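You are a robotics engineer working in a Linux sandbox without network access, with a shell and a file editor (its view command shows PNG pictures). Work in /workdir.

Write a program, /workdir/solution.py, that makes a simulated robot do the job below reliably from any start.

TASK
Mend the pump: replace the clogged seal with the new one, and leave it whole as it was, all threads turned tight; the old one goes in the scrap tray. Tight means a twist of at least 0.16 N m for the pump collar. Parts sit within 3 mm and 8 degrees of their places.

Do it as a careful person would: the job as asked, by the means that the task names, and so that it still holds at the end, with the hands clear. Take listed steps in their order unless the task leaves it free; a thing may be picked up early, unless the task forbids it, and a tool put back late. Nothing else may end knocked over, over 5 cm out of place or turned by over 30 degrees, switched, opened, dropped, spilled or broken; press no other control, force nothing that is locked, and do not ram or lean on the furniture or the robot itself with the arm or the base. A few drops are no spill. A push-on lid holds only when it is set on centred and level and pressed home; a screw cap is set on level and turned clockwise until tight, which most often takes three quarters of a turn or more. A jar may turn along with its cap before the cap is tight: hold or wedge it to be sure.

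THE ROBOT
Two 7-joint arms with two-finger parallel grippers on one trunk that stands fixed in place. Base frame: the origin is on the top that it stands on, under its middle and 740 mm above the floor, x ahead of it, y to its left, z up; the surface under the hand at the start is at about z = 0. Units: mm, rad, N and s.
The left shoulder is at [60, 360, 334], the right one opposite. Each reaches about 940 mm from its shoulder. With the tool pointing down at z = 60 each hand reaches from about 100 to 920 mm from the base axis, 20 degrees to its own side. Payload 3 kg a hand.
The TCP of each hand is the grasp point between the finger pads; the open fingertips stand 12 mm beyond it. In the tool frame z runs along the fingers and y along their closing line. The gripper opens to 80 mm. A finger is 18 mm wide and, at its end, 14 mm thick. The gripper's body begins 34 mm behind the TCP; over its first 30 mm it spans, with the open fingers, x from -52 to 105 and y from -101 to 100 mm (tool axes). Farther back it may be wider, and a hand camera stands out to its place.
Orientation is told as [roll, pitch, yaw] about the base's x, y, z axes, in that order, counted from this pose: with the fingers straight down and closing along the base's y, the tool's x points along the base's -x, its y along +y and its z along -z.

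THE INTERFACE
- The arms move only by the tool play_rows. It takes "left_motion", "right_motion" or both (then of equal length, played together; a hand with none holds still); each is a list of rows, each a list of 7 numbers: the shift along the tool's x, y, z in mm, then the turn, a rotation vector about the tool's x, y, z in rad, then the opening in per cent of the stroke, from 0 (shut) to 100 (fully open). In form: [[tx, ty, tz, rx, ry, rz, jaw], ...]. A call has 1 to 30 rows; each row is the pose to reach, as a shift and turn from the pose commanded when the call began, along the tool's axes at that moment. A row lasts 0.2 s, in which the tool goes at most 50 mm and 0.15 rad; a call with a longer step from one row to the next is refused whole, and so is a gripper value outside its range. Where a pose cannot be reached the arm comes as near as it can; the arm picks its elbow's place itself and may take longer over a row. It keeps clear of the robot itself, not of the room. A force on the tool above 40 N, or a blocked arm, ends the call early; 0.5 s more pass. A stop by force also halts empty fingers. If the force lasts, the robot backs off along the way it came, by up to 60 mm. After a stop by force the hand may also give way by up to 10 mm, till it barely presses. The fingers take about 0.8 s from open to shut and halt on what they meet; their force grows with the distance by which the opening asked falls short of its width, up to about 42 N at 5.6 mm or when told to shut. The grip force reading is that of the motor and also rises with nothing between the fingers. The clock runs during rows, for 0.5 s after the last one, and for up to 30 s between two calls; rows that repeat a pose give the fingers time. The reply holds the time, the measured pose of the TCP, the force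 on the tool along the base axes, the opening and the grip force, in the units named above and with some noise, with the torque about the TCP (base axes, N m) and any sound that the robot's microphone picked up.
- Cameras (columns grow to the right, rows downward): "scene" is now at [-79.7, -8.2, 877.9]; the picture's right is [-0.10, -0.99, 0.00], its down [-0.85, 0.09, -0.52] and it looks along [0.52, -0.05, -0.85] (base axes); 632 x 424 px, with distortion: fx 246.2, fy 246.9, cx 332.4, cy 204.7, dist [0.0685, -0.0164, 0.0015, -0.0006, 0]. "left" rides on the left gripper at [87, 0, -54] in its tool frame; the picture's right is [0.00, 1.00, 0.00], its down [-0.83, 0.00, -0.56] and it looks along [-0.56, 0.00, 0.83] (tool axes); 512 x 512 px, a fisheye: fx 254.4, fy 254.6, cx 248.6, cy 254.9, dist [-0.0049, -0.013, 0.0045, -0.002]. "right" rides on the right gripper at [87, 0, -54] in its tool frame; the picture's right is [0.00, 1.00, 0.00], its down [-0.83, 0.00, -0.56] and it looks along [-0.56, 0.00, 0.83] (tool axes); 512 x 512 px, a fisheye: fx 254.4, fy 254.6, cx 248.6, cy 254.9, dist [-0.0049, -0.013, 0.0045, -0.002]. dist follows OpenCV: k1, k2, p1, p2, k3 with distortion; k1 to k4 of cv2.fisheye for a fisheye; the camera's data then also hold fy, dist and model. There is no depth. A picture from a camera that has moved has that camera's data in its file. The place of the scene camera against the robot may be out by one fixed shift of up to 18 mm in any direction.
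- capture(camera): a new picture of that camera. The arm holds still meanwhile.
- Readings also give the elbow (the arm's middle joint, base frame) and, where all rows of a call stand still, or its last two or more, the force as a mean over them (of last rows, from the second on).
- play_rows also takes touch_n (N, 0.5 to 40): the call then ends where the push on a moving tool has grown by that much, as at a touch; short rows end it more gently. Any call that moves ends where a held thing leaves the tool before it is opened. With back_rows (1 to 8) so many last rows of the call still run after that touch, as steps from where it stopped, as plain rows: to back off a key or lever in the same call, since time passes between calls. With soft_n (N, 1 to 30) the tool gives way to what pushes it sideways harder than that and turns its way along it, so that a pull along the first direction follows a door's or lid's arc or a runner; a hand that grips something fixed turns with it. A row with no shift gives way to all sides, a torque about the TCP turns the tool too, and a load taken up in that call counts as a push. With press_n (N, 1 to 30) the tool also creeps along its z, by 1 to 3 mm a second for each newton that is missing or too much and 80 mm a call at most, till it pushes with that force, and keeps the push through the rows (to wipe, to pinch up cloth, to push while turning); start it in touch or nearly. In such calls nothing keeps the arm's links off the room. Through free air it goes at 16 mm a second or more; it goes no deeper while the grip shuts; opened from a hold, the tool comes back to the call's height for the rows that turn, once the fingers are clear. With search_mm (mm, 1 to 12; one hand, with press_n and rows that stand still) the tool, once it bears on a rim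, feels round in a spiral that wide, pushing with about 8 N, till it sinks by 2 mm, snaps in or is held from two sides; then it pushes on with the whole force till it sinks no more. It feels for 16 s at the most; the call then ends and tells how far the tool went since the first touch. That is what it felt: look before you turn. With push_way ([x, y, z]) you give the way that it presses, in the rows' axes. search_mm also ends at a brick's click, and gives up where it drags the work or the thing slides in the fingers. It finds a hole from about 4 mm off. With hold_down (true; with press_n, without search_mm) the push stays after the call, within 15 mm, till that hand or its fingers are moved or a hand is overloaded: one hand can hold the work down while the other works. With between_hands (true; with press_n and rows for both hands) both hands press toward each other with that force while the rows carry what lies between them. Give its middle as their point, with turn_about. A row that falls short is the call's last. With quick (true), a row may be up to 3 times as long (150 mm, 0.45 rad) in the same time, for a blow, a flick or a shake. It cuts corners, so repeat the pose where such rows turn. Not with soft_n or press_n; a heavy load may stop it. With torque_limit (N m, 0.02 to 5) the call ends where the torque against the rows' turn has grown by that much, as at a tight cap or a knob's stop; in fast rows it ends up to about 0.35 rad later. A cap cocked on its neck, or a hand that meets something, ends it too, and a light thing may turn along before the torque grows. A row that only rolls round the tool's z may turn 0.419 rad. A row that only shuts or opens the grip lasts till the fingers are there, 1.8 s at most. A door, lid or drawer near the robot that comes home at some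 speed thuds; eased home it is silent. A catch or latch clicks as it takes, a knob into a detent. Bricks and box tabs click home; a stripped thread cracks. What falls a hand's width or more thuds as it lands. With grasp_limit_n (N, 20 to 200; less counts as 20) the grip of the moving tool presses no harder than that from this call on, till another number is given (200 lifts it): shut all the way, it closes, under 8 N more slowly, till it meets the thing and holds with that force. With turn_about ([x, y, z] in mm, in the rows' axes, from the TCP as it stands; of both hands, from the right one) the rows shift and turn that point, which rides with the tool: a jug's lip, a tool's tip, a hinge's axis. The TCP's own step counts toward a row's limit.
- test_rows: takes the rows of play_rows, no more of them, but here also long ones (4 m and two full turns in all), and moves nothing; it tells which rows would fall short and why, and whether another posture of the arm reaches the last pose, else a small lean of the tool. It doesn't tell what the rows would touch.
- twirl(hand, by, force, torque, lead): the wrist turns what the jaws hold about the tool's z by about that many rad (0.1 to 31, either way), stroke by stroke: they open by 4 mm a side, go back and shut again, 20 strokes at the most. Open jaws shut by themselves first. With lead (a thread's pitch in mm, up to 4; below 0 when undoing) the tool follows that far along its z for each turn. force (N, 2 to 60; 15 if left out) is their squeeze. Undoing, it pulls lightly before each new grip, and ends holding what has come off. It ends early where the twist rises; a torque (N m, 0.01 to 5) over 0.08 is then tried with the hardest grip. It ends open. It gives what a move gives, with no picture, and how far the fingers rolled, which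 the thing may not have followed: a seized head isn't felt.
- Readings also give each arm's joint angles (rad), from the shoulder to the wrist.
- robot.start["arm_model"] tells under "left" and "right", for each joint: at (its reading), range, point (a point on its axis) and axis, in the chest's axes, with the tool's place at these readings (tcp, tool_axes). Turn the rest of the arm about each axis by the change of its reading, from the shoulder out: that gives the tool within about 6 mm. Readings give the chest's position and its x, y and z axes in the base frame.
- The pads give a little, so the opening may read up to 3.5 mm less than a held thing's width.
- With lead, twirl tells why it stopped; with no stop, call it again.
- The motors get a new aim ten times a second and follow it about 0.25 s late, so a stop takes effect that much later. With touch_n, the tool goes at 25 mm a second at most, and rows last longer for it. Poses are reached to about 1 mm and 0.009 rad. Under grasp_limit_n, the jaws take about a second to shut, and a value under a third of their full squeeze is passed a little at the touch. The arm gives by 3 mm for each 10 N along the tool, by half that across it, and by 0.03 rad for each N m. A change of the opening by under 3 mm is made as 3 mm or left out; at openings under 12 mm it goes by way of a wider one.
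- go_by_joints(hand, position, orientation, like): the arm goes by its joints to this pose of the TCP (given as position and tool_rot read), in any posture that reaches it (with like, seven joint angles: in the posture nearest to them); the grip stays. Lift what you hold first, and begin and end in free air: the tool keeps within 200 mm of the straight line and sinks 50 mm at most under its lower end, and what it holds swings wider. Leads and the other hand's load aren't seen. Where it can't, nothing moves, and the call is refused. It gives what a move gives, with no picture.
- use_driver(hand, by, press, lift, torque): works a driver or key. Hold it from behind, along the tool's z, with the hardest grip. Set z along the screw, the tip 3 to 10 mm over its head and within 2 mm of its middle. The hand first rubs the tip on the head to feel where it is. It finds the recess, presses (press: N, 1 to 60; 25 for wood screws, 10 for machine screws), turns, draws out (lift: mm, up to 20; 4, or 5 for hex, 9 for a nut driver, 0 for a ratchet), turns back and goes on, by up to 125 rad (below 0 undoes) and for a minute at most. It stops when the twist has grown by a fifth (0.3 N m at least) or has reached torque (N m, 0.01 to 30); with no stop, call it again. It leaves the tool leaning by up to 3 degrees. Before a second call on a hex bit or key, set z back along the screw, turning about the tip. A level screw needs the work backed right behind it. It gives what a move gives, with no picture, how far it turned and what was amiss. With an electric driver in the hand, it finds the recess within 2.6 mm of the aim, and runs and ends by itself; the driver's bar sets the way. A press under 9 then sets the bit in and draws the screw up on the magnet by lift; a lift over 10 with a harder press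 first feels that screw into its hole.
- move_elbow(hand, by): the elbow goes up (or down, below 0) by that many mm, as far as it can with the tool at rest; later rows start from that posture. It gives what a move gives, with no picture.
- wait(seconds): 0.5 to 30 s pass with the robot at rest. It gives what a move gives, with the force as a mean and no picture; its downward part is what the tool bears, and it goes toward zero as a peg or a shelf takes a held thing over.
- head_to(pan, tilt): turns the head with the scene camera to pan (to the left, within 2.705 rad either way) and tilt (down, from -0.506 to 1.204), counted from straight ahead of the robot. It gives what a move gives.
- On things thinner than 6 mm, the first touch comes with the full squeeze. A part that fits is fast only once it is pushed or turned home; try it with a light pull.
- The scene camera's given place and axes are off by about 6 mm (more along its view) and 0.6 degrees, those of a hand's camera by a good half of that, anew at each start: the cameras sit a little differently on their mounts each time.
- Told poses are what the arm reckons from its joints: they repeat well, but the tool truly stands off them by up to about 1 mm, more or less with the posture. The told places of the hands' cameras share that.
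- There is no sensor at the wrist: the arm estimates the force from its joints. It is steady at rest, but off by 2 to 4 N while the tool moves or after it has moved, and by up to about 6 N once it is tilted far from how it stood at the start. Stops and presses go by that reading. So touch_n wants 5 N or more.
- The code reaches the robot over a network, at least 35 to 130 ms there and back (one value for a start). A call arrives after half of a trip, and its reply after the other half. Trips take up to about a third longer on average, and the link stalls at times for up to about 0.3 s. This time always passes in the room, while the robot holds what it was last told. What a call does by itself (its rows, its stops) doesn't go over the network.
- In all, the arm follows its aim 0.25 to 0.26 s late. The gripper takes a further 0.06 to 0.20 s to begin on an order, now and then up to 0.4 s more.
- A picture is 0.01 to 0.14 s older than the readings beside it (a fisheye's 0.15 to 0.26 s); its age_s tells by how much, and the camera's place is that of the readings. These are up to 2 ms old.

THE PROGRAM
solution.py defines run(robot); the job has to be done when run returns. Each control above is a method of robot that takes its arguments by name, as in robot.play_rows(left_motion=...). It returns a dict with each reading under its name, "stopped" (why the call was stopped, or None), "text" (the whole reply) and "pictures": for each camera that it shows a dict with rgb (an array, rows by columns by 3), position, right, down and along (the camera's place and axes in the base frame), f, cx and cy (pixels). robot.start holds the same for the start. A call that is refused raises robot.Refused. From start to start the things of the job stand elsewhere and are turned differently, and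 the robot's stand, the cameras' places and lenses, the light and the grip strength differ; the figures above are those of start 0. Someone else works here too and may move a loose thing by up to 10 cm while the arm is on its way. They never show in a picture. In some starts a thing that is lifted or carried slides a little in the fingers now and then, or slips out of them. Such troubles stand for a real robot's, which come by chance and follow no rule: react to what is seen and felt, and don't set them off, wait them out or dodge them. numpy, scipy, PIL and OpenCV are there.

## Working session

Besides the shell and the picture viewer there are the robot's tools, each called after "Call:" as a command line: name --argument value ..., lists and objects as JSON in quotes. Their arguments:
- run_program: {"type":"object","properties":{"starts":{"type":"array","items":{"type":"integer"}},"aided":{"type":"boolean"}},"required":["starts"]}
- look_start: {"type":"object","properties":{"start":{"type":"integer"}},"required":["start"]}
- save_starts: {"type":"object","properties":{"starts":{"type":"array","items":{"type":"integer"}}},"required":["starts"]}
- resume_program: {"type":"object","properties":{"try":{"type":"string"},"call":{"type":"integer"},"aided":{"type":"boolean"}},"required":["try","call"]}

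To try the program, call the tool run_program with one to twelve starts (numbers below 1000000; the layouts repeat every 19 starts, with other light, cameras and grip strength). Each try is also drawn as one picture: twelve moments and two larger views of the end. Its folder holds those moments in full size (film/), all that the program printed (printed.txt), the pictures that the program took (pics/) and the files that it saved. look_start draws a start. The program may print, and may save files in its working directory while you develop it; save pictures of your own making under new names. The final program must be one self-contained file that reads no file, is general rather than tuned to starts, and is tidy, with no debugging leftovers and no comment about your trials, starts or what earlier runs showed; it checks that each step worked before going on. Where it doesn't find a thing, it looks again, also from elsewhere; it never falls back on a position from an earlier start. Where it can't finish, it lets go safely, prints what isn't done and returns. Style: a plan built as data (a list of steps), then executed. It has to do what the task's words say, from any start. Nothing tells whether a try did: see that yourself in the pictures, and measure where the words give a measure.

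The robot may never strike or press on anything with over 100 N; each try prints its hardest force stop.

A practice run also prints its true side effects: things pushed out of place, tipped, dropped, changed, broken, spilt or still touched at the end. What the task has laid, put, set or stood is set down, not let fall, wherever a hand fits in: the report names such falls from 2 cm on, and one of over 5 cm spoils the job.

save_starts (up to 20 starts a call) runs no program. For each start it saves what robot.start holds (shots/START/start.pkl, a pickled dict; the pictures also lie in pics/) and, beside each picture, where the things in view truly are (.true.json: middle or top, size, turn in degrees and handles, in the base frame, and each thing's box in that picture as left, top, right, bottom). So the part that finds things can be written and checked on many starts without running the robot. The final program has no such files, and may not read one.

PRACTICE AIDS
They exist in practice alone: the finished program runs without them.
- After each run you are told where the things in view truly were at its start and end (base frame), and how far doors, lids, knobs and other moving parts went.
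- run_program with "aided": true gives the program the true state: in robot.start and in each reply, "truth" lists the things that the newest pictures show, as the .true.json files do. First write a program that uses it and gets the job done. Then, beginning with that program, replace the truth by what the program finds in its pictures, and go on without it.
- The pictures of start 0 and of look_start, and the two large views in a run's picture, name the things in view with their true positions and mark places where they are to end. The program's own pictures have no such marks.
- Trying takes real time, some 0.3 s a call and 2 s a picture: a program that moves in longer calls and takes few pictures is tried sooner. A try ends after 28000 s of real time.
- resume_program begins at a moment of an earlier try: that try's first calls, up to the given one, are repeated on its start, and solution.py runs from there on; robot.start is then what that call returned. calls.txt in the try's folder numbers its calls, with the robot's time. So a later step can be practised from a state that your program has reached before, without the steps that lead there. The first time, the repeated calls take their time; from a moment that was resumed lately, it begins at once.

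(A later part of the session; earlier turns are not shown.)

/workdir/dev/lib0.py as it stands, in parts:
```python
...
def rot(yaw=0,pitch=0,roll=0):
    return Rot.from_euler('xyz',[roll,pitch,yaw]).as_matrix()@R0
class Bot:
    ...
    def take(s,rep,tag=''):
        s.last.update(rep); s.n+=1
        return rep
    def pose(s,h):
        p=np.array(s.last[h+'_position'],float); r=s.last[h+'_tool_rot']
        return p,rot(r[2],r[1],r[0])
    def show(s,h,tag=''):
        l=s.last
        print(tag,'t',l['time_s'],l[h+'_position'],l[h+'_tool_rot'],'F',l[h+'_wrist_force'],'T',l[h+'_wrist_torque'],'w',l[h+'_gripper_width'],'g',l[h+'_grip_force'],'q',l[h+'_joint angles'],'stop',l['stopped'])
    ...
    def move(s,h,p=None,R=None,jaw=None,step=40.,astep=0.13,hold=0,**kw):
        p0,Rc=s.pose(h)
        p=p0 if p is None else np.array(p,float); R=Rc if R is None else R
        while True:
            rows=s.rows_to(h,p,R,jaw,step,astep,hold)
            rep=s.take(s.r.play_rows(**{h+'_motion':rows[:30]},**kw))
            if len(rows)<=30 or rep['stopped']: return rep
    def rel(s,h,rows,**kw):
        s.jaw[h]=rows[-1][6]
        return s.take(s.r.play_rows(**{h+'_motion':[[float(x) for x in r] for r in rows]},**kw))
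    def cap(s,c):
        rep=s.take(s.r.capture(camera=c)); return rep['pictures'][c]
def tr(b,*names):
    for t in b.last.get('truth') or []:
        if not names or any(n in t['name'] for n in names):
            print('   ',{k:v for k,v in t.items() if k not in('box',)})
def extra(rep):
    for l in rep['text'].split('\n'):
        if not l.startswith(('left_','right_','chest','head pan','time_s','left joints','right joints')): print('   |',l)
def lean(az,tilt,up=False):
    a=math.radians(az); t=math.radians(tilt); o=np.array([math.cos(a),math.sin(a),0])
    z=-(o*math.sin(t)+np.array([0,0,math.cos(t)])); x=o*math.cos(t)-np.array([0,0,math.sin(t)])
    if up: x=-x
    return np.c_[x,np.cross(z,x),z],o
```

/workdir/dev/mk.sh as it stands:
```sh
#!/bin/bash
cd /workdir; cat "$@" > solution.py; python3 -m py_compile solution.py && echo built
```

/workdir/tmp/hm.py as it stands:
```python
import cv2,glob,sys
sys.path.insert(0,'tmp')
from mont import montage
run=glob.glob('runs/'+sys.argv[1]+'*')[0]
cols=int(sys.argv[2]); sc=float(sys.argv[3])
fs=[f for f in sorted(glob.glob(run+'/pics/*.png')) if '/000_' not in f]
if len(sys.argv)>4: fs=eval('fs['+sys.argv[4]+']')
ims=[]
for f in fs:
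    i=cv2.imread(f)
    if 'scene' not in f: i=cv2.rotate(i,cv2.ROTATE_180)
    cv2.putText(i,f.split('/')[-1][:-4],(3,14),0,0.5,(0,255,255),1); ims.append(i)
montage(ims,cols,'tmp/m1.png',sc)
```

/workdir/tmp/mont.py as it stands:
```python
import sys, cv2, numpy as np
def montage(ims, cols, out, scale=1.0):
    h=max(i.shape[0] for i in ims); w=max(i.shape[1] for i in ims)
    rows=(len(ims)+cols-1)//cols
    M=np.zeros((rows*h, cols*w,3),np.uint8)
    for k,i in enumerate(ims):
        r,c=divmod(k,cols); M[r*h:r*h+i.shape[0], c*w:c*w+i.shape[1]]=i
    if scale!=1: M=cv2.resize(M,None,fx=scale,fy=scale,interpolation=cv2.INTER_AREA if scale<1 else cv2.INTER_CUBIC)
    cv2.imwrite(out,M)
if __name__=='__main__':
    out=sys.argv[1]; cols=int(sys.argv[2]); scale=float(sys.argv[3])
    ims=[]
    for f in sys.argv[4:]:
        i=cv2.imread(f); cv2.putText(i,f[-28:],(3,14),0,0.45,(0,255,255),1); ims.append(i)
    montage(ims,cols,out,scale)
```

View /workdir/tmp/m1.png

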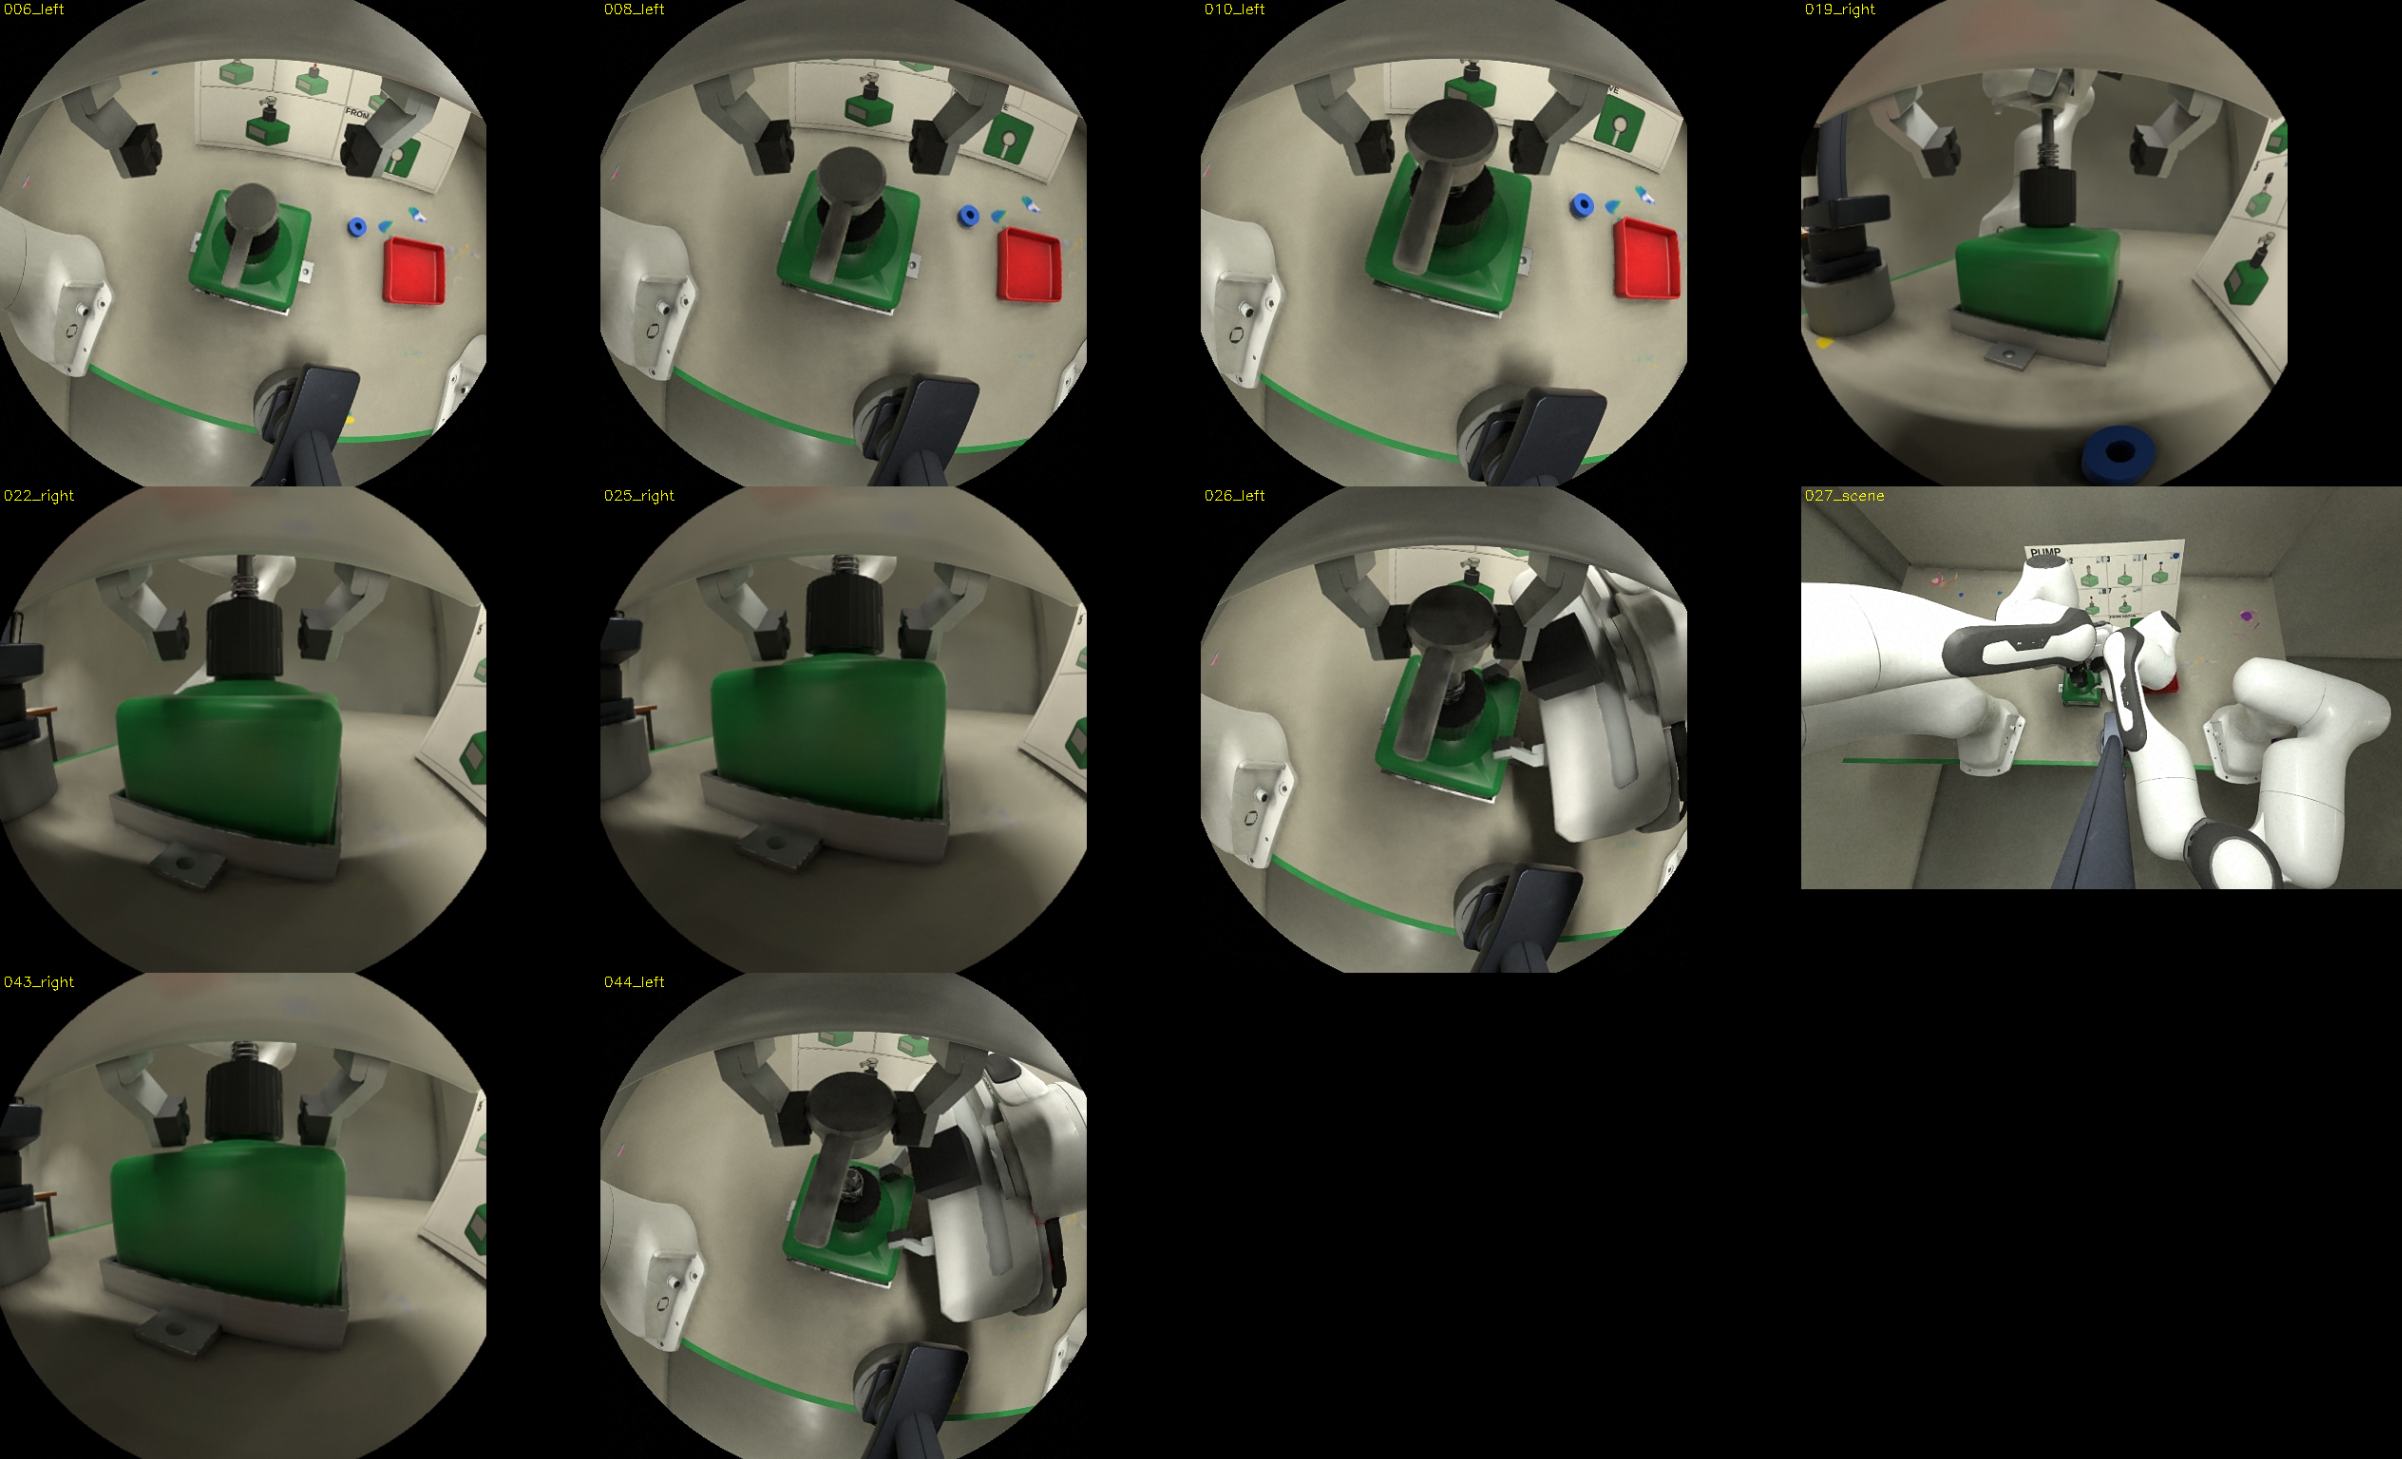

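```bash
cd /workdir; cat > dev/e5.py <<'EOF'
def run(robot):
    b=Bot(robot); b.jaw['left']=0
    J=np.array([170.,100.])
    Rl,o=lean(15,20,True)
    b.move('left',np.r_[J,260]); b.move('left',[350,330,380]); b.show('left'); 
    h='right'
    p,R=b.pose(h)
    b.move(h,p+[0,0,10],step=5); b.move(h,p+[20,-60,120]); b.move(h,p+[60,-100,260],jaw=80); b.show(h)
    rep=b.take(robot.go_by_joints(hand=h,position=[260,-60,380],orientation=[0,0,0],like=[0.574, -0.648, 0.365, 2.597, 0.236, 1.171, 0.777])); b.show(h); extra(rep)
    # left as observer
    R,o=lean(60,45)
    b.move('left',[330,330,350],rot(-2.09)); b.show('left')
    rep=b.move('left',np.r_[J,85]+o*30-R[:,2]*240,R); b.show('left'); extra(rep); b.cap('left')
    b.move(h,[*J,260],rot(1.57)); b.show(h)
    b.move(h,[*J,190],rot(1.57),jaw=34,hold=2); b.show(h); b.cap(h)
    b.move(h,[*J,135],rot(1.57),step=12,hold=2); b.show(h); b.cap(h)
    rep=b.rel(h,[[0,0,0,0,0,0,0]],grasp_limit_n=20); b.show(h,'closed'); extra(rep); b.cap(h); tr(b,'spring')
    rep=b.move(h,[*J,190],rot(1.57),step=6,hold=2); b.show(h); extra(rep); b.cap(h); b.cap('left'); tr(b,'spring','plunger')
    b.move(h,[190,-30,190],rot(1.57)); b.move(h,[190,-30,25],rot(1.57),hold=1); b.show(h); b.cap(h); tr(b,'spring')
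    rep=b.move(h,[190,-30,8],rot(1.57),step=2,touch_n=5); b.show(h); extra(rep)
    b.rel(h,[[0,0,0,0,0,0,45]]); b.move(h,[190,-30,60],rot(1.57),step=15); b.cap(h); tr(b,'spring')
    b.move(h,[190,-30,200],rot(1.57)); b.move(h,[*J,200],rot(1.57),jaw=60,hold=1); b.cap(h); b.cap('left')
    b.move(h,[*J,121],rot(1.57),step=15,hold=2); b.show(h); b.cap(h)
    rep=b.rel(h,[[0,0,0,0,0,0,0]],grasp_limit_n=200); b.show(h,'closed'); extra(rep); b.cap(h)
    for k in range(6):
        rep=b.rel(h,[[0,0,0,0,0,-0.05*(i+1),0] for i in range(4)]+[[0,0,0,0,0,-0.2,0]]*2); b.show(h,'turn'); extra(rep)
    b.cap(h); b.cap('left'); tr(b,'pump','jug','seal')
EOF
dev/mk.sh dev/lib0.py dev/e5.py
```

```text
built
```

Call:
resume_program --try "006_start2" --call 37 --aided true

```text
start 2: the program ran to its end; ended at 104 s after 42 calls; force stops 0; side effects: mend collar is still touched; mend head is still touched; picture: runs/007_start2/film.png
truly, at the start (base frame, mm): new seal middle [245.0, -29.0, 8.0], turned -154.0 degrees; pump collar middle [170.0, 100.0, 100.0], turned -90.0 degrees; pump head middle [152.0, 100.0, 154.0], turned -90.0 degrees; scrap tray top [205.0, -137.0, 4.0], turned 97.0 degrees; pump leaflet middle [434.0, 31.0, 133.0], turned -85.0 degrees; scrap tray middle [205.0, -137.0, 13.0], turned 97.0 degrees
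truly, at the end (base frame, mm): pump plunger middle [171.0, 100.0, 105.0], turned -90.0 degrees; new seal middle [245.0, -29.0, 8.0], turned -154.0 degrees; pump spring middle [189.0, -29.0, 11.0], turned -89.0 degrees; pump collar middle [170.0, 100.0, 101.0], turned -21.0 degrees; pump head middle [274.0, 273.0, 238.0], turned 144.0 degrees; scrap tray top [205.0, -137.0, 4.0], turned 97.0 degrees; green paint jug middle [170.0, 100.0, 46.0], turned -89.0 degrees; scrap tray middle [205.0, -137.0, 13.0], turned 97.0 degrees; pump leaflet middle [434.0, 31.0, 133.0], turned -85.0 degrees
9.0, -29.0, 11.0], 'size': [18.0, 18.0, 22.0], 'yaw': -89.0, 'tilt': 0, 'foot_top_z': [0.0, 22.0]}
 t 90.8 [170.9, 99.9, 120.9] [0.003, 0.002, 1.571] F [-2.0, -1.8, 0.7] T [0.13, -0.19, 0.17] w 59.5 g 0.1 q [0.785, 0.202, 0.522, 2.487, -0.209, 0.49, -0.087] stop None
closed t 92.6 [170.4, 99.8, 120.8] [-0.005, 0.001, 1.562] F [-1.2, -2.0, 1.3] T [0.23, -0.38, 0.17] w 43.0 g 31.6 q [0.792, 0.201, 0.515, 2.489, -0.223, 0.489, -0.065] stop None
turn t 94.5 [170.4, 99.7, 120.7] [-0.007, 0.0, 1.758] F [-0.2, -1.1, -0.5] T [0.09, -0.01, -0.22] w 43.0 g 30.7 q [0.763, 0.202, 0.545, 2.491, -0.237, 0.487, -0.248] stop None
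turn t 96.3 [170.5, 99.7, 120.8] [-0.005, 0.002, 1.965] F [-2.1, -0.4, 0.7] T [0.26, -0.4, -0.05] w 43.0 g 30.4 q [0.73, 0.208, 0.576, 2.489, -0.251, 0.49, -0.449] stop None
turn t 98.1 [170.6, 99.7, 120.9] [-0.005, 0.002, 2.163] F [-1.2, -1.4, -0.3] T [0.15, -0.24, 0.1] w 43.0 g 31.2 q [0.696, 0.211, 0.606, 2.489, -0.265, 0.49, -0.635] stop None
turn t 99.9 [170.7, 99.8, 121.0] [-0.005, 0.004, 2.365] F [-0.4, -1.6, 1.3] T [0.25, -0.28, 0.06] w 43.0 g 30.9 q [0.663, 0.216, 0.637, 2.487, -0.284, 0.492, -0.826] stop None
turn t 101.7 [170.8, 100.0, 121.1] [-0.005, 0.004, 2.568] F [-1.8, -2.7, 0.3] T [0.35, -0.44, 0.04] w 43.0 g 31.1 q [0.679, 0.213, 0.623, 2.489, -0.276, 0.49, -1.033] stop None
turn t 103.5 [170.9, 100.1, 121.2] [-0.005, 0.005, 2.763] F [-0.7, -1.8, 0.8] T [0.33, -0.03, -0.11] w 43.0 g 31.1 q [0.646, 0.22, 0.653, 2.487, -0.295, 0.492, -1.215] stop None
    {'name': 'pump plunger', 'centre': [171.0, 100.0, 105.0], 'size': [18.0, 18.0, 94.0], 'yaw': -90.0, 'tilt': 0, 'foot_top_z': [58.0, 152.0]}
    {'name': 'new seal', 'centre': [245.0, -29.0, 8.0], 'size': [26.0, 26.0, 16.0], 'yaw': -154.0, 'tilt': 0, 'foot_top_z': [0.0, 16.0]}
    {'name': 'pump spring', 'centre': [189.0, -29.0, 11.0], 'size': [18.0, 18.0, 22.0], 'yaw': -89.0, 'tilt': 0, 'foot_top_z': [0.0, 22.0]}
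    {'name': 'pump collar', 'centre': [170.0, 100.0, 101.0], 'size': [43.0, 43.0, 40.0], 'yaw': -21.0, 'tilt': 0, 'foot_top_z': [81.0, 121.0]}
    {'name': 'pump head', 'centre': [274.0, 273.0, 238.0], 'size': [34.0, 69.0, 22.0], 'yaw': 144.0, 'tilt': 65, 'foot_top_z': [200.0, 277.0]}
    {'name': 'green paint jug', 'centre': [170.0, 100.0, 46.0], 'size': [110.0, 110.0, 92.0], 'yaw': -89.0, 'tilt': 0, 'foot_top_z': [0.0, 92.0]}
    {'name': 'pump leaflet', 'centre': [434.0, 31.0, 133.0], 'size': [420.0, 193.0, 265.0], 'yaw': -85.0, 'tilt': 0, 'foot_top_z': [0.0, 265.0]}
```

```bash
cd /workdir; r=$(ls -d runs/* | tail -1); echo $r; cut -c1-230 $r/printed.txt | head -22; python3 tmp/hm.py $(basename $r) 5 0.8
```

```text
runs/007_start2
 t 49.6 [350.4, 330.5, 379.9] [-0.002, 0.351, 0.264] F [1.9, 2.1, 0.6] T [-0.06, 0.02, -0.02] w 33.6 g 30.9 q [0.079, -0.614, -0.042, 2.491, 0.084, 1.6, 0.302] stop None
 t 55.6 [244.1, -39.0, 345.1] [0.002, -0.785, 1.918] F [-2.1, -3.1, 0.4] T [0.22, -0.24, -0.17] w 80.1 g 0.1 q [1.199, -0.805, -0.354, 2.885, 0.654, 0.691, -1.47] stop None
 t 59.4 [260.0, -59.6, 379.7] [-0.004, 0.003, 0.0] F [0.4, -0.3, 0.4] T [0.07, -0.02, 0.0] w 80.1 g 0.1 q [0.595, -0.653, 0.328, 2.527, 0.208, 1.253, 0.792] stop None
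 t 63.8 [330.1, 329.8, 349.5] [0.003, 0.002, -2.091] F [1.4, 1.2, -1.6] T [-0.23, 0.0, 0.0] w 33.2 g 30.7 q [0.595, -1.028, -0.4, 2.789, -0.349, 1.353, -1.634] stop None
 t 65.8 [269.1, 272.0, 255.6] [-0.002, -0.784, -2.094] F [1.7, 2.3, 0.4] T [0.08, 0.07, -0.2] w 33.2 g 30.8 q [0.696, -1.025, -0.929, 2.99, -0.019, 1.234, -1.876] stop None
 t 69.1 [170.1, 100.7, 261.3] [-0.002, -0.005, 1.572] F [-0.6, -1.8, 0.4] T [0.25, -0.06, 0.02] w 80.1 g 0.0 q [0.913, -0.143, 0.421, 2.419, 0.077, 0.848, -0.293] stop None
 t 70.5 [170.3, 99.3, 189.7] [-0.004, 0.002, 1.571] F [-1.4, -1.2, 1.2] T [0.09, -0.2, 0.03] w 33.9 g 0.0 q [0.897, 0.005, 0.438, 2.477, -0.01, 0.661, -0.227] stop None
 t 72.5 [170.6, 99.7, 134.7] [0.003, 0.0, 1.566] F [-0.5, -1.7, 1.1] T [0.14, -0.03, 0.16] w 33.9 g 0.1 q [0.901, 0.15, 0.421, 2.491, -0.119, 0.517, -0.147] stop None
closed t 74.2 [170.6, 99.7, 134.6] [0.003, 0.0, 1.566] F [-0.6, -1.9, 1.0] T [0.16, -0.03, 0.16] w 17.5 g 18.2 q [0.901, 0.15, 0.419, 2.491, -0.119, 0.517, -0.147] stop None
    {'name': 'pump spring', 'centre': [171.0, 101.0, 131.0], 'size': [18.0, 18.0, 22.0], 'yaw': -90.0, 'tilt': 0, 'foot_top_z': [120.0, 142.0]}
 t 77.3 [169.8, 100.5, 189.8] [0.003, 0.0, 1.566] F [-0.7, -1.1, -0.5] T [0.04, -0.06, -0.03] w 17.5 g 18.3 q [0.887, 0.009, 0.45, 2.473, -0.002, 0.661, -0.229] stop None
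    {'name': 'pump plunger', 'centre': [170.0, 100.0, 105.0], 'size': [18.0, 18.0, 94.0], 'yaw': -90.0, 'tilt': 0, 'foot_top_z': [58.0, 152.0]}
    {'name': 'pump spring', 'centre': [170.0, 102.0, 187.0], 'size': [18.0, 18.0, 22.0], 'yaw': -90.0, 'tilt': 0, 'foot_top_z': [176.0, 198.0]}
 t 80.7 [189.5, -29.6, 25.6] [0.003, -0.002, 1.566] F [-1.3, -1.1, -0.3] T [0.14, -0.08, 0.09] w 17.5 g 18.1 q [1.002, 0.3, 0.086, 2.796, -0.429, 0.052, -0.054] stop None
    {'name': 'pump spring', 'centre': [190.0, -28.0, 22.0], 'size': [18.0, 18.0, 22.0], 'yaw': -90.0, 'tilt': 0, 'foot_top_z': [11.0, 33.0]}
 t 82.8 [189.5, -30.5, 14.0] [0.003, 0.0, 1.566] F [0.5, -0.2, 1.3] T [0.06, 0.13, -0.01] w 17.5 g 18.8 q [1.052, 0.346, 0.033, 2.782, -0.449, 0.017, -0.035] stop stopped in row 7 (right hand): the force on the tool changed by as 
   | stopped in row 7 (right hand): the force on the tool changed by as much as was asked; the commanded pose now lies on the row's line, as far along as the tool got
    {'name': 'pump spring', 'centre': [189.0, -29.0, 11.0], 'size': [18.0, 18.0, 22.0], 'yaw': -89.0, 'tilt': 0, 'foot_top_z': [0.0, 22.0]}
 t 90.8 [170.9, 99.9, 120.9] [0.003, 0.002, 1.571] F [-2.0, -1.8, 0.7] T [0.13, -0.19, 0.17] w 59.5 g 0.1 q [0.785, 0.202, 0.522, 2.487, -0.209, 0.49, -0.087] stop None
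closed t 92.6 [170.4, 99.8, 120.8] [-0.005, 0.001, 1.562] F [-1.2, -2.0, 1.3] T [0.23, -0.38, 0.17] w 43.0 g 31.6 q [0.792, 0.201, 0.515, 2.489, -0.223, 0.489, -0.065] stop None
turn t 94.5 [170.4, 99.7, 120.7] [-0.007, 0.0, 1.758] F [-0.2, -1.1, -0.5] T [0.09, -0.01, -0.22] w 43.0 g 30.7 q [0.763, 0.202, 0.545, 2.491, -0.237, 0.487, -0.248] stop None
turn t 96.3 [170.5, 99.7, 120.8] [-0.005, 0.002, 1.965] F [-2.1, -0.4, 0.7] T [0.26, -0.4, -0.05] w 43.0 g 30.4 q [0.73, 0.208, 0.576, 2.489, -0.251, 0.49, -0.449] stop None
```

View /workdir/tmp/m1.png

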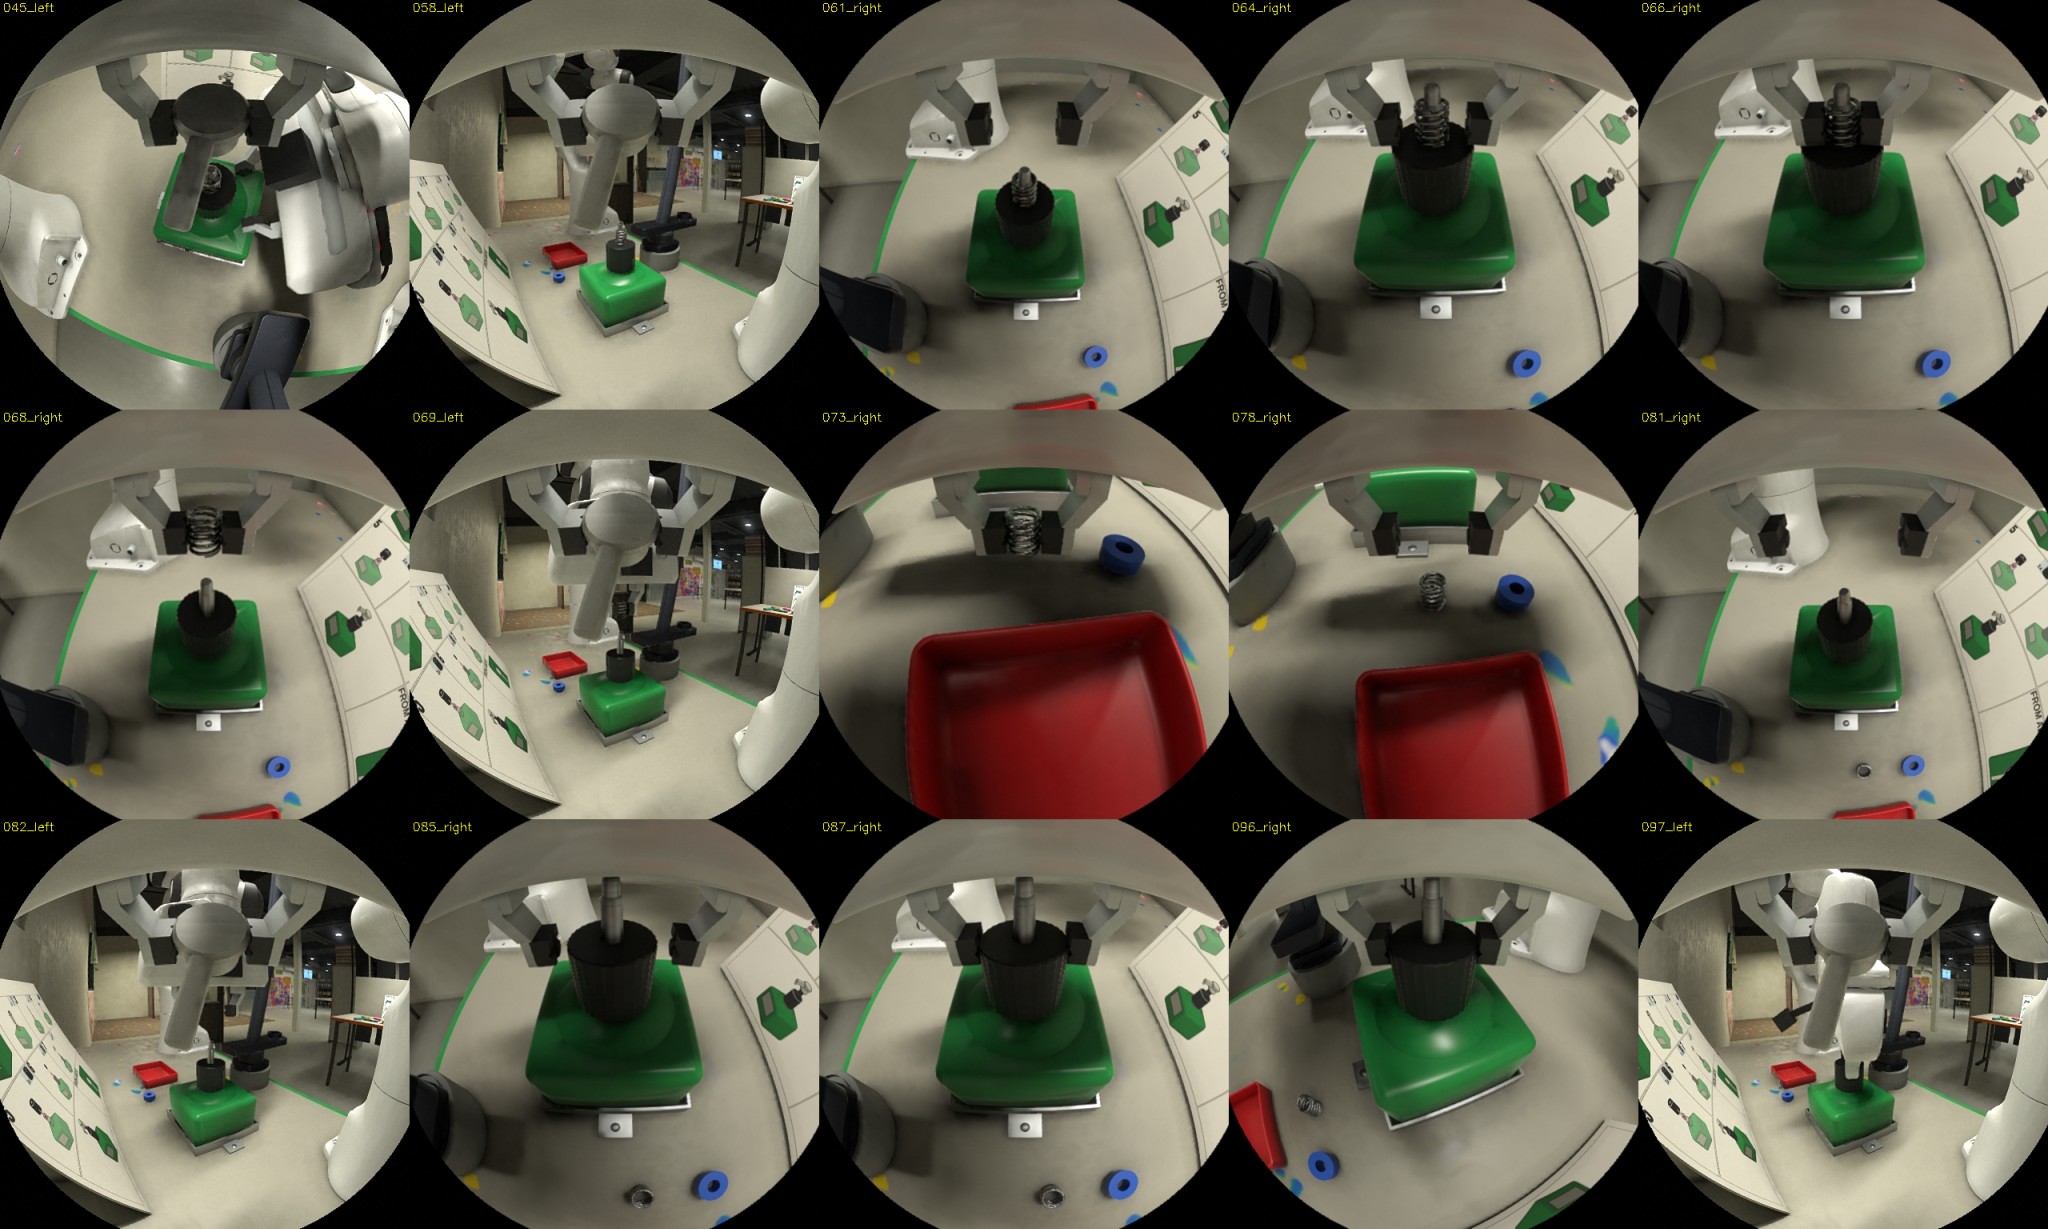

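```bash
cd /workdir; cat > dev/e6.py <<'EOF'
def run(robot):
    b=Bot(robot); b.jaw['left']=0; b.jaw['right']=0
    J=np.array([170.,100.]); h='right'
    for k in range(4):
        rep=b.take(robot.twirl(hand=h,by=-3.0,force=30,lead=-3)); b.show(h,'twirl'); extra(rep); b.cap(h); tr(b,'collar')
        if b.last[h+'_gripper_width']<46: break
    b.jaw[h]=0
    p,R=b.pose(h)
    b.move(h,p+[0,0,30],step=5,hold=2); b.show(h); b.cap(h); b.cap('left');tr(b,'pump','jug','seal')
    b.move(h,p+[0,0,85],step=10,hold=2); b.show(h); b.cap(h); b.cap('left');tr(b,'pump','jug','seal')
EOF
dev/mk.sh dev/lib0.py dev/e6.py; tail -1 runs/007_start2/calls.txt
```

```text
built
79 103.6 s capture
```

Call:
resume_program --try "007_start2" --call 79 --aided true

```text
start 2: the program ran to its end; ended at 208 s after 14 calls; force stops 0; side effects: mend jug was pushed out of place; mend collar is still touched; mend head is still touched; picture: runs/008_start2/film.png
truly, at the start (base frame, mm): new seal middle [245.0, -29.0, 8.0], turned -154.0 degrees; pump collar middle [170.0, 100.0, 100.0], turned -90.0 degrees; pump head middle [152.0, 100.0, 154.0], turned -90.0 degrees; scrap tray top [205.0, -137.0, 4.0], turned 97.0 degrees; pump leaflet middle [434.0, 31.0, 133.0], turned -85.0 degrees; scrap tray middle [205.0, -137.0, 13.0], turned 97.0 degrees
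truly, at the end (base frame, mm): pump plunger middle [170.0, 100.0, 184.0], turned -90.0 degrees; new seal middle [245.0, -29.0, 8.0], turned -154.0 degrees; pump spring middle [189.0, -29.0, 11.0], turned -89.0 degrees; pump collar middle [170.0, 100.0, 186.0], turned -52.0 degrees; pump head middle [274.0, 274.0, 238.0], turned 143.0 degrees; scrap tray top [205.0, -137.0, 4.0], turned 97.0 degrees; green paint jug middle [170.0, 100.0, 125.0], turned -90.0 degrees; pump leaflet middle [434.0, 31.0, 133.0], turned -85.0 degrees; scrap tray middle [205.0, -137.0, 13.0], turned 97.0 degrees
0.8] T [-0.12, -0.02, 0.08] w 65.1 g 0.1 q [0.126, 0.4, 1.133, 2.466, -0.649, 0.585, -2.545] stop None
   | fingers rolled: -3.002
   | strokes: 3
    {'name': 'pump collar', 'centre': [170.0, 99.0, 107.0], 'size': [43.0, 43.0, 40.0], 'yaw': -52.0, 'tilt': 0, 'foot_top_z': [86.0, 127.0]}
 t 204.9 [169.6, 99.2, 157.8] [-0.025, 0.012, -1.953] F [-0.2, -1.7, -10.2] T [0.24, 0.04, 0.02] w 43.0 g 30.5 q [-0.037, 0.34, 1.318, 2.477, -0.538, 0.632, -2.62] stop None
    {'name': 'pump plunger', 'centre': [170.0, 99.0, 130.0], 'size': [18.0, 18.0, 94.0], 'yaw': -90.0, 'tilt': 0, 'foot_top_z': [83.0, 177.0]}
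    {'name': 'new seal', 'centre': [245.0, -29.0, 8.0], 'size': [26.0, 26.0, 16.0], 'yaw': -154.0, 'tilt': 0, 'foot_top_z': [0.0, 16.0]}
    {'name': 'pump collar', 'centre': [170.0, 99.0, 132.0], 'size': [43.0, 43.0, 40.0], 'yaw': -52.0, 'tilt': 0, 'foot_top_z': [111.0, 152.0]}
    {'name': 'pump head', 'centre': [274.0, 274.0, 238.0], 'size': [34.0, 69.0, 22.0], 'yaw': 143.0, 'tilt': 65, 'foot_top_z': [199.0, 276.0]}
    {'name': 'green paint jug', 'centre': [170.0, 100.0, 71.0], 'size': [110.0, 110.0, 92.0], 'yaw': -90.0, 'tilt': 0, 'foot_top_z': [25.0, 118.0]}
    {'name': 'pump leaflet', 'centre': [434.0, 31.0, 133.0], 'size': [420.0, 193.0, 265.0], 'yaw': -85.0, 'tilt': 0, 'foot_top_z': [0.0, 265.0]}
 t 208.0 [169.5, 99.6, 211.7] [-0.023, 0.012, -1.953] F [-1.4, -1.7, -10.6] T [0.18, -0.2, -0.01] w 43.0 g 30.7 q [-0.375, 0.33, 1.695, 2.456, -0.45, 0.763, -2.674] stop None
    {'name': 'pump plunger', 'centre': [170.0, 100.0, 184.0], 'size': [18.0, 18.0, 94.0], 'yaw': -90.0, 'tilt': 0, 'foot_top_z': [137.0, 231.0]}
    {'name': 'new seal', 'centre': [245.0, -29.0, 8.0], 'size': [26.0, 26.0, 16.0], 'yaw': -154.0, 'tilt': 0, 'foot_top_z': [0.0, 16.0]}
    {'name': 'pump spring', 'centre': [189.0, -29.0, 11.0], 'size': [18.0, 18.0, 22.0], 'yaw': -89.0, 'tilt': 0, 'foot_top_z': [0.0, 22.0]}
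    {'name': 'pump collar', 'centre': [170.0, 100.0, 186.0], 'size': [43.0, 43.0, 40.0], 'yaw': -52.0, 'tilt': 0, 'foot_top_z': [165.0, 206.0]}
    {'name': 'pump head', 'centre': [274.0, 274.0, 238.0], 'size': [34.0, 69.0, 22.0], 'yaw': 143.0, 'tilt': 65, 'foot_top_z': [199.0, 276.0]}
    {'name': 'green paint jug', 'centre': [170.0, 100.0, 125.0], 'size': [110.0, 110.0, 92.0], 'yaw': -90.0, 'tilt': 0, 'foot_top_z': [79.0, 172.0]}
    {'name': 'pump leaflet', 'centre': [434.0, 31.0, 133.0], 'size': [420.0, 193.0, 265.0], 'yaw': -85.0, 'tilt': 0, 'foot_top_z': [0.0, 265.0]}
```

```bash
cd /workdir; r=$(ls -d runs/* | tail -1); echo $r; cut -c1-400 $r/printed.txt | head -16; tail -n 16 $r/calls.txt | tr '\n' ';'; python3 tmp/hm.py $(basename $r) 4 1 "-4:"
```

```text
runs/008_start2
twirl t 124.6 [170.2, 100.2, 122.8] [-0.002, 0.007, -2.606] F [0.0, -1.3, -0.3] T [0.07, -0.01, 0.09] w 65.1 g 0.0 q [0.438, 0.264, 0.848, 2.482, -0.415, 0.513, -2.044] stop None
   | fingers rolled: -3.002
   | strokes: 3
    {'name': 'pump collar', 'centre': [170.0, 100.0, 102.0], 'size': [43.0, 43.0, 40.0], 'yaw': 151.0, 'tilt': 0, 'foot_top_z': [82.0, 122.0]}
twirl t 143.8 [170.0, 99.8, 123.9] [-0.011, 0.014, -1.689] F [-0.7, -0.4, -0.1] T [0.06, -0.08, 0.09] w 65.1 g 0.1 q [0.199, 0.365, 1.065, 2.471, -0.599, 0.557, -2.84] stop None
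   | fingers rolled: -3.002
   | strokes: 3
    {'name': 'pump collar', 'centre': [170.0, 100.0, 104.0], 'size': [43.0, 43.0, 40.0], 'yaw': -37.0, 'tilt': 0, 'foot_top_z': [84.0, 124.0]}
twirl t 173.0 [170.0, 100.1, 125.6] [-0.018, 0.012, -1.826] F [0.5, -1.3, 0.4] T [0.17, -0.02, 0.01] w 65.1 g 0.0 q [0.164, 0.384, 1.098, 2.466, -0.623, 0.572, -2.686] stop None
   | fingers rolled: -3.002
   | strokes: 3
    {'name': 'pump collar', 'centre': [170.0, 100.0, 105.0], 'size': [43.0, 43.0, 40.0], 'yaw': 135.0, 'tilt': 0, 'foot_top_z': [85.0, 125.0]}
twirl t 202.6 [170.1, 99.4, 127.2] [-0.021, 0.01, -1.953] F [0.1, 0.8, 0.8] T [-0.12, -0.02, 0.08] w 65.1 g 0.1 q [0.126, 0.4, 1.133, 2.466, -0.649, 0.585, -2.545] stop None
   | fingers rolled: -3.002
   | strokes: 3
    {'name': 'pump collar', 'centre': [170.0, 99.0, 107.0], 'size': [43.0, 43.0, 40.0], 'yaw': -52.0, 'tilt': 0, 'foot_top_z': [86.0, 127.0]}
78 103.5 s capture;79 103.6 s capture;80 124.6 s twirl;81 124.6 s capture;82 143.8 s twirl;83 143.9 s capture;84 173.0 s twirl;85 173.1 s capture;86 202.6 s twirl;87 202.6 s capture;88 204.9 s play_rows;89 205.0 s capture;90 205.1 s capture;91 208.0 s play_rows;92 208.1 s capture;93 208.3 s capture;
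```

View /workdir/tmp/m1.png

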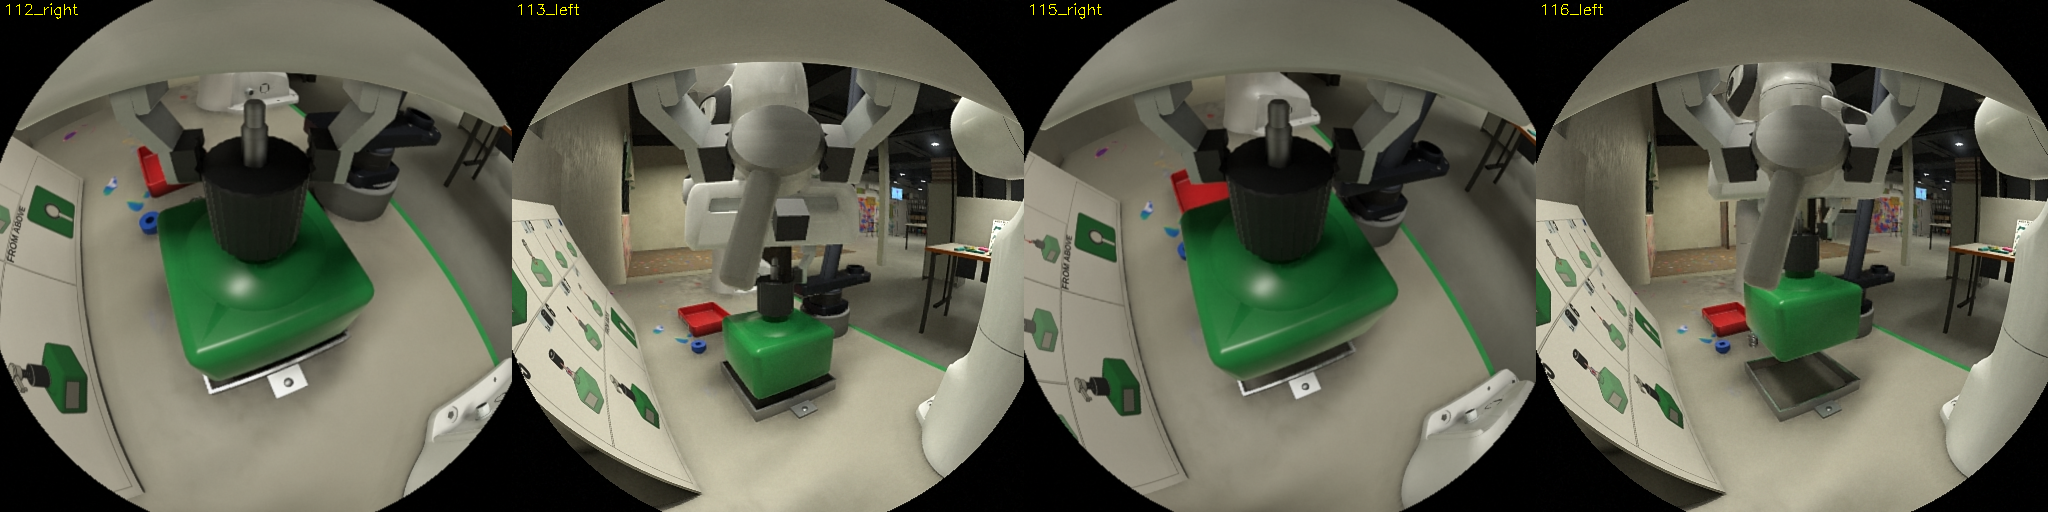

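```bash
cd /workdir; cat > dev/e6.py <<'EOF'
def run(robot):
    b=Bot(robot); b.jaw['left']=0; b.jaw['right']=65/0.8
    J=np.array([170.,100.]); h='right'
    z=127.2
    for k in range(8):
        b.move(h,[*J,z],rot(2.9),jaw=56); b.move(h,[*J,z],rot(2.0),astep=0.14,hold=1); b.show(h,'back')
        b.rel(h,[[0,0,0,0,0,0,0]])
        rep=b.rel(h,[[0,0,-0.25*(i+1)*3/6.283,0,0,-0.25*(i+1),0] for i in range(6)]); b.show(h,'turned'); extra(rep); z+=1.5*3/6.283
        rep=b.rel(h,[[0,0,-1,0,0,0,0]]+[[0,0,-2.5,0,0,0,0]]*3); b.show(h,'pull'); extra(rep); b.cap(h); tr(b,'collar','jug')
        if b.last[h+'_wrist_force'][2]>-4: break
        b.rel(h,[[0,0,2.5,0,0,0,0]]*2); b.rel(h,[[0,0,0,0,0,0,70]])
    b.jaw[h]=0
    p,R=b.pose(h)
    b.move(h,p+[0,0,30],step=5,hold=2); b.show(h); b.cap(h); b.cap('left');tr(b,'pump','jug','seal')
    b.move(h,p+[0,0,80],step=10,hold=2); b.show(h); b.cap(h); b.cap('left');tr(b,'pump','jug','seal')
EOF
dev/mk.sh dev/lib0.py dev/e6.py
```

```text
built
```

Call:
resume_program --try "008_start2" --call 87 --aided true

```text
start 2: the program ran to its end; ended at 250 s after 36 calls; force stops 0; side effects: mend collar is still touched; mend head is still touched; picture: runs/009_start2/film.png
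truly, at the start (base frame, mm): new seal middle [245.0, -29.0, 8.0], turned -154.0 degrees; pump collar middle [170.0, 100.0, 100.0], turned -90.0 degrees; pump head middle [152.0, 100.0, 154.0], turned -90.0 degrees; scrap tray top [205.0, -137.0, 4.0], turned 97.0 degrees; pump leaflet middle [434.0, 31.0, 133.0], turned -85.0 degrees; scrap tray middle [205.0, -137.0, 13.0], turned 97.0 degrees
truly, at the end (base frame, mm): pump barrel middle [171.0, 99.0, 64.0], turned -92.0 degrees; pump plunger middle [171.0, 100.0, 105.0], turned -90.0 degrees; new seal middle [245.0, -29.0, 8.0], turned -154.0 degrees; pump spring middle [189.0, -29.0, 11.0], turned -89.0 degrees; pump collar middle [171.0, 100.0, 192.0], turned -68.0 degrees; pump head middle [274.0, 274.0, 238.0], turned 143.0 degrees; clogged seal middle [171.0, 100.0, 109.0], turned -93.0 degrees; scrap tray top [205.0, -137.0, 4.0], turned 97.0 degrees; green paint jug middle [171.0, 100.0, 46.0], turned -90.0 degrees; pump leaflet middle [434.0, 31.0, 133.0], turned -85.0 degrees; scrap tray middle [205.0, -137.0, 13.0], turned 97.0 degrees
tilt': 0, 'foot_top_z': [20.0, 107.0]}
    {'name': 'new seal', 'centre': [245.0, -29.0, 8.0], 'size': [26.0, 26.0, 16.0], 'yaw': -154.0, 'tilt': 0, 'foot_top_z': [0.0, 16.0]}
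    {'name': 'pump spring', 'centre': [189.0, -29.0, 11.0], 'size': [18.0, 18.0, 22.0], 'yaw': -89.0, 'tilt': 0, 'foot_top_z': [0.0, 22.0]}
    {'name': 'pump collar', 'centre': [171.0, 100.0, 142.0], 'size': [43.0, 43.0, 40.0], 'yaw': -68.0, 'tilt': 0, 'foot_top_z': [121.0, 162.0]}
    {'name': 'pump head', 'centre': [274.0, 274.0, 238.0], 'size': [34.0, 69.0, 22.0], 'yaw': 143.0, 'tilt': 65, 'foot_top_z': [199.0, 276.0]}
    {'name': 'clogged seal', 'centre': [171.0, 100.0, 109.0], 'size': [26.0, 26.0, 16.0], 'yaw': -93.0, 'tilt': 0, 'foot_top_z': [101.0, 117.0]}
    {'name': 'green paint jug', 'centre': [171.0, 100.0, 46.0], 'size': [110.0, 110.0, 92.0], 'yaw': -90.0, 'tilt': 0, 'foot_top_z': [0.0, 92.0]}
    {'name': 'pump leaflet', 'centre': [434.0, 31.0, 133.0], 'size': [420.0, 193.0, 265.0], 'yaw': -85.0, 'tilt': 0, 'foot_top_z': [0.0, 265.0]}
 t 249.5 [170.0, 99.9, 212.7] [0.002, -0.002, -2.781] F [-0.7, -0.6, -0.3] T [0.06, -0.02, -0.04] w 43.0 g 30.7 q [0.103, -0.122, 1.237, 2.456, 0.173, 0.735, -2.292] stop None
    {'name': 'pump barrel', 'centre': [171.0, 99.0, 64.0], 'size': [34.0, 34.0, 87.0], 'yaw': -92.0, 'tilt': 0, 'foot_top_z': [20.0, 107.0]}
    {'name': 'pump plunger', 'centre': [171.0, 100.0, 105.0], 'size': [18.0, 18.0, 94.0], 'yaw': -90.0, 'tilt': 0, 'foot_top_z': [58.0, 152.0]}
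    {'name': 'new seal', 'centre': [245.0, -29.0, 8.0], 'size': [26.0, 26.0, 16.0], 'yaw': -154.0, 'tilt': 0, 'foot_top_z': [0.0, 16.0]}
    {'name': 'pump spring', 'centre': [189.0, -29.0, 11.0], 'size': [18.0, 18.0, 22.0], 'yaw': -89.0, 'tilt': 0, 'foot_top_z': [0.0, 22.0]}
    {'name': 'pump collar', 'centre': [171.0, 100.0, 192.0], 'size': [43.0, 43.0, 40.0], 'yaw': -68.0, 'tilt': 0, 'foot_top_z': [172.0, 212.0]}
    {'name': 'pump head', 'centre': [274.0, 274.0, 238.0], 'size': [34.0, 69.0, 22.0], 'yaw': 143.0, 'tilt': 64, 'foot_top_z': [199.0, 276.0]}
    {'name': 'clogged seal', 'centre': [171.0, 100.0, 109.0], 'size': [26.0, 26.0, 16.0], 'yaw': -93.0, 'tilt': 0, 'foot_top_z': [101.0, 117.0]}
    {'name': 'green paint jug', 'centre': [171.0, 100.0, 46.0], 'size': [110.0, 110.0, 92.0], 'yaw': -90.0, 'tilt': 0, 'foot_top_z': [0.0, 92.0]}
    {'name': 'pump leaflet', 'centre': [434.0, 31.0, 133.0], 'size': [420.0, 193.0, 265.0], 'yaw': -85.0, 'tilt': 0, 'foot_top_z': [0.0, 265.0]}
```

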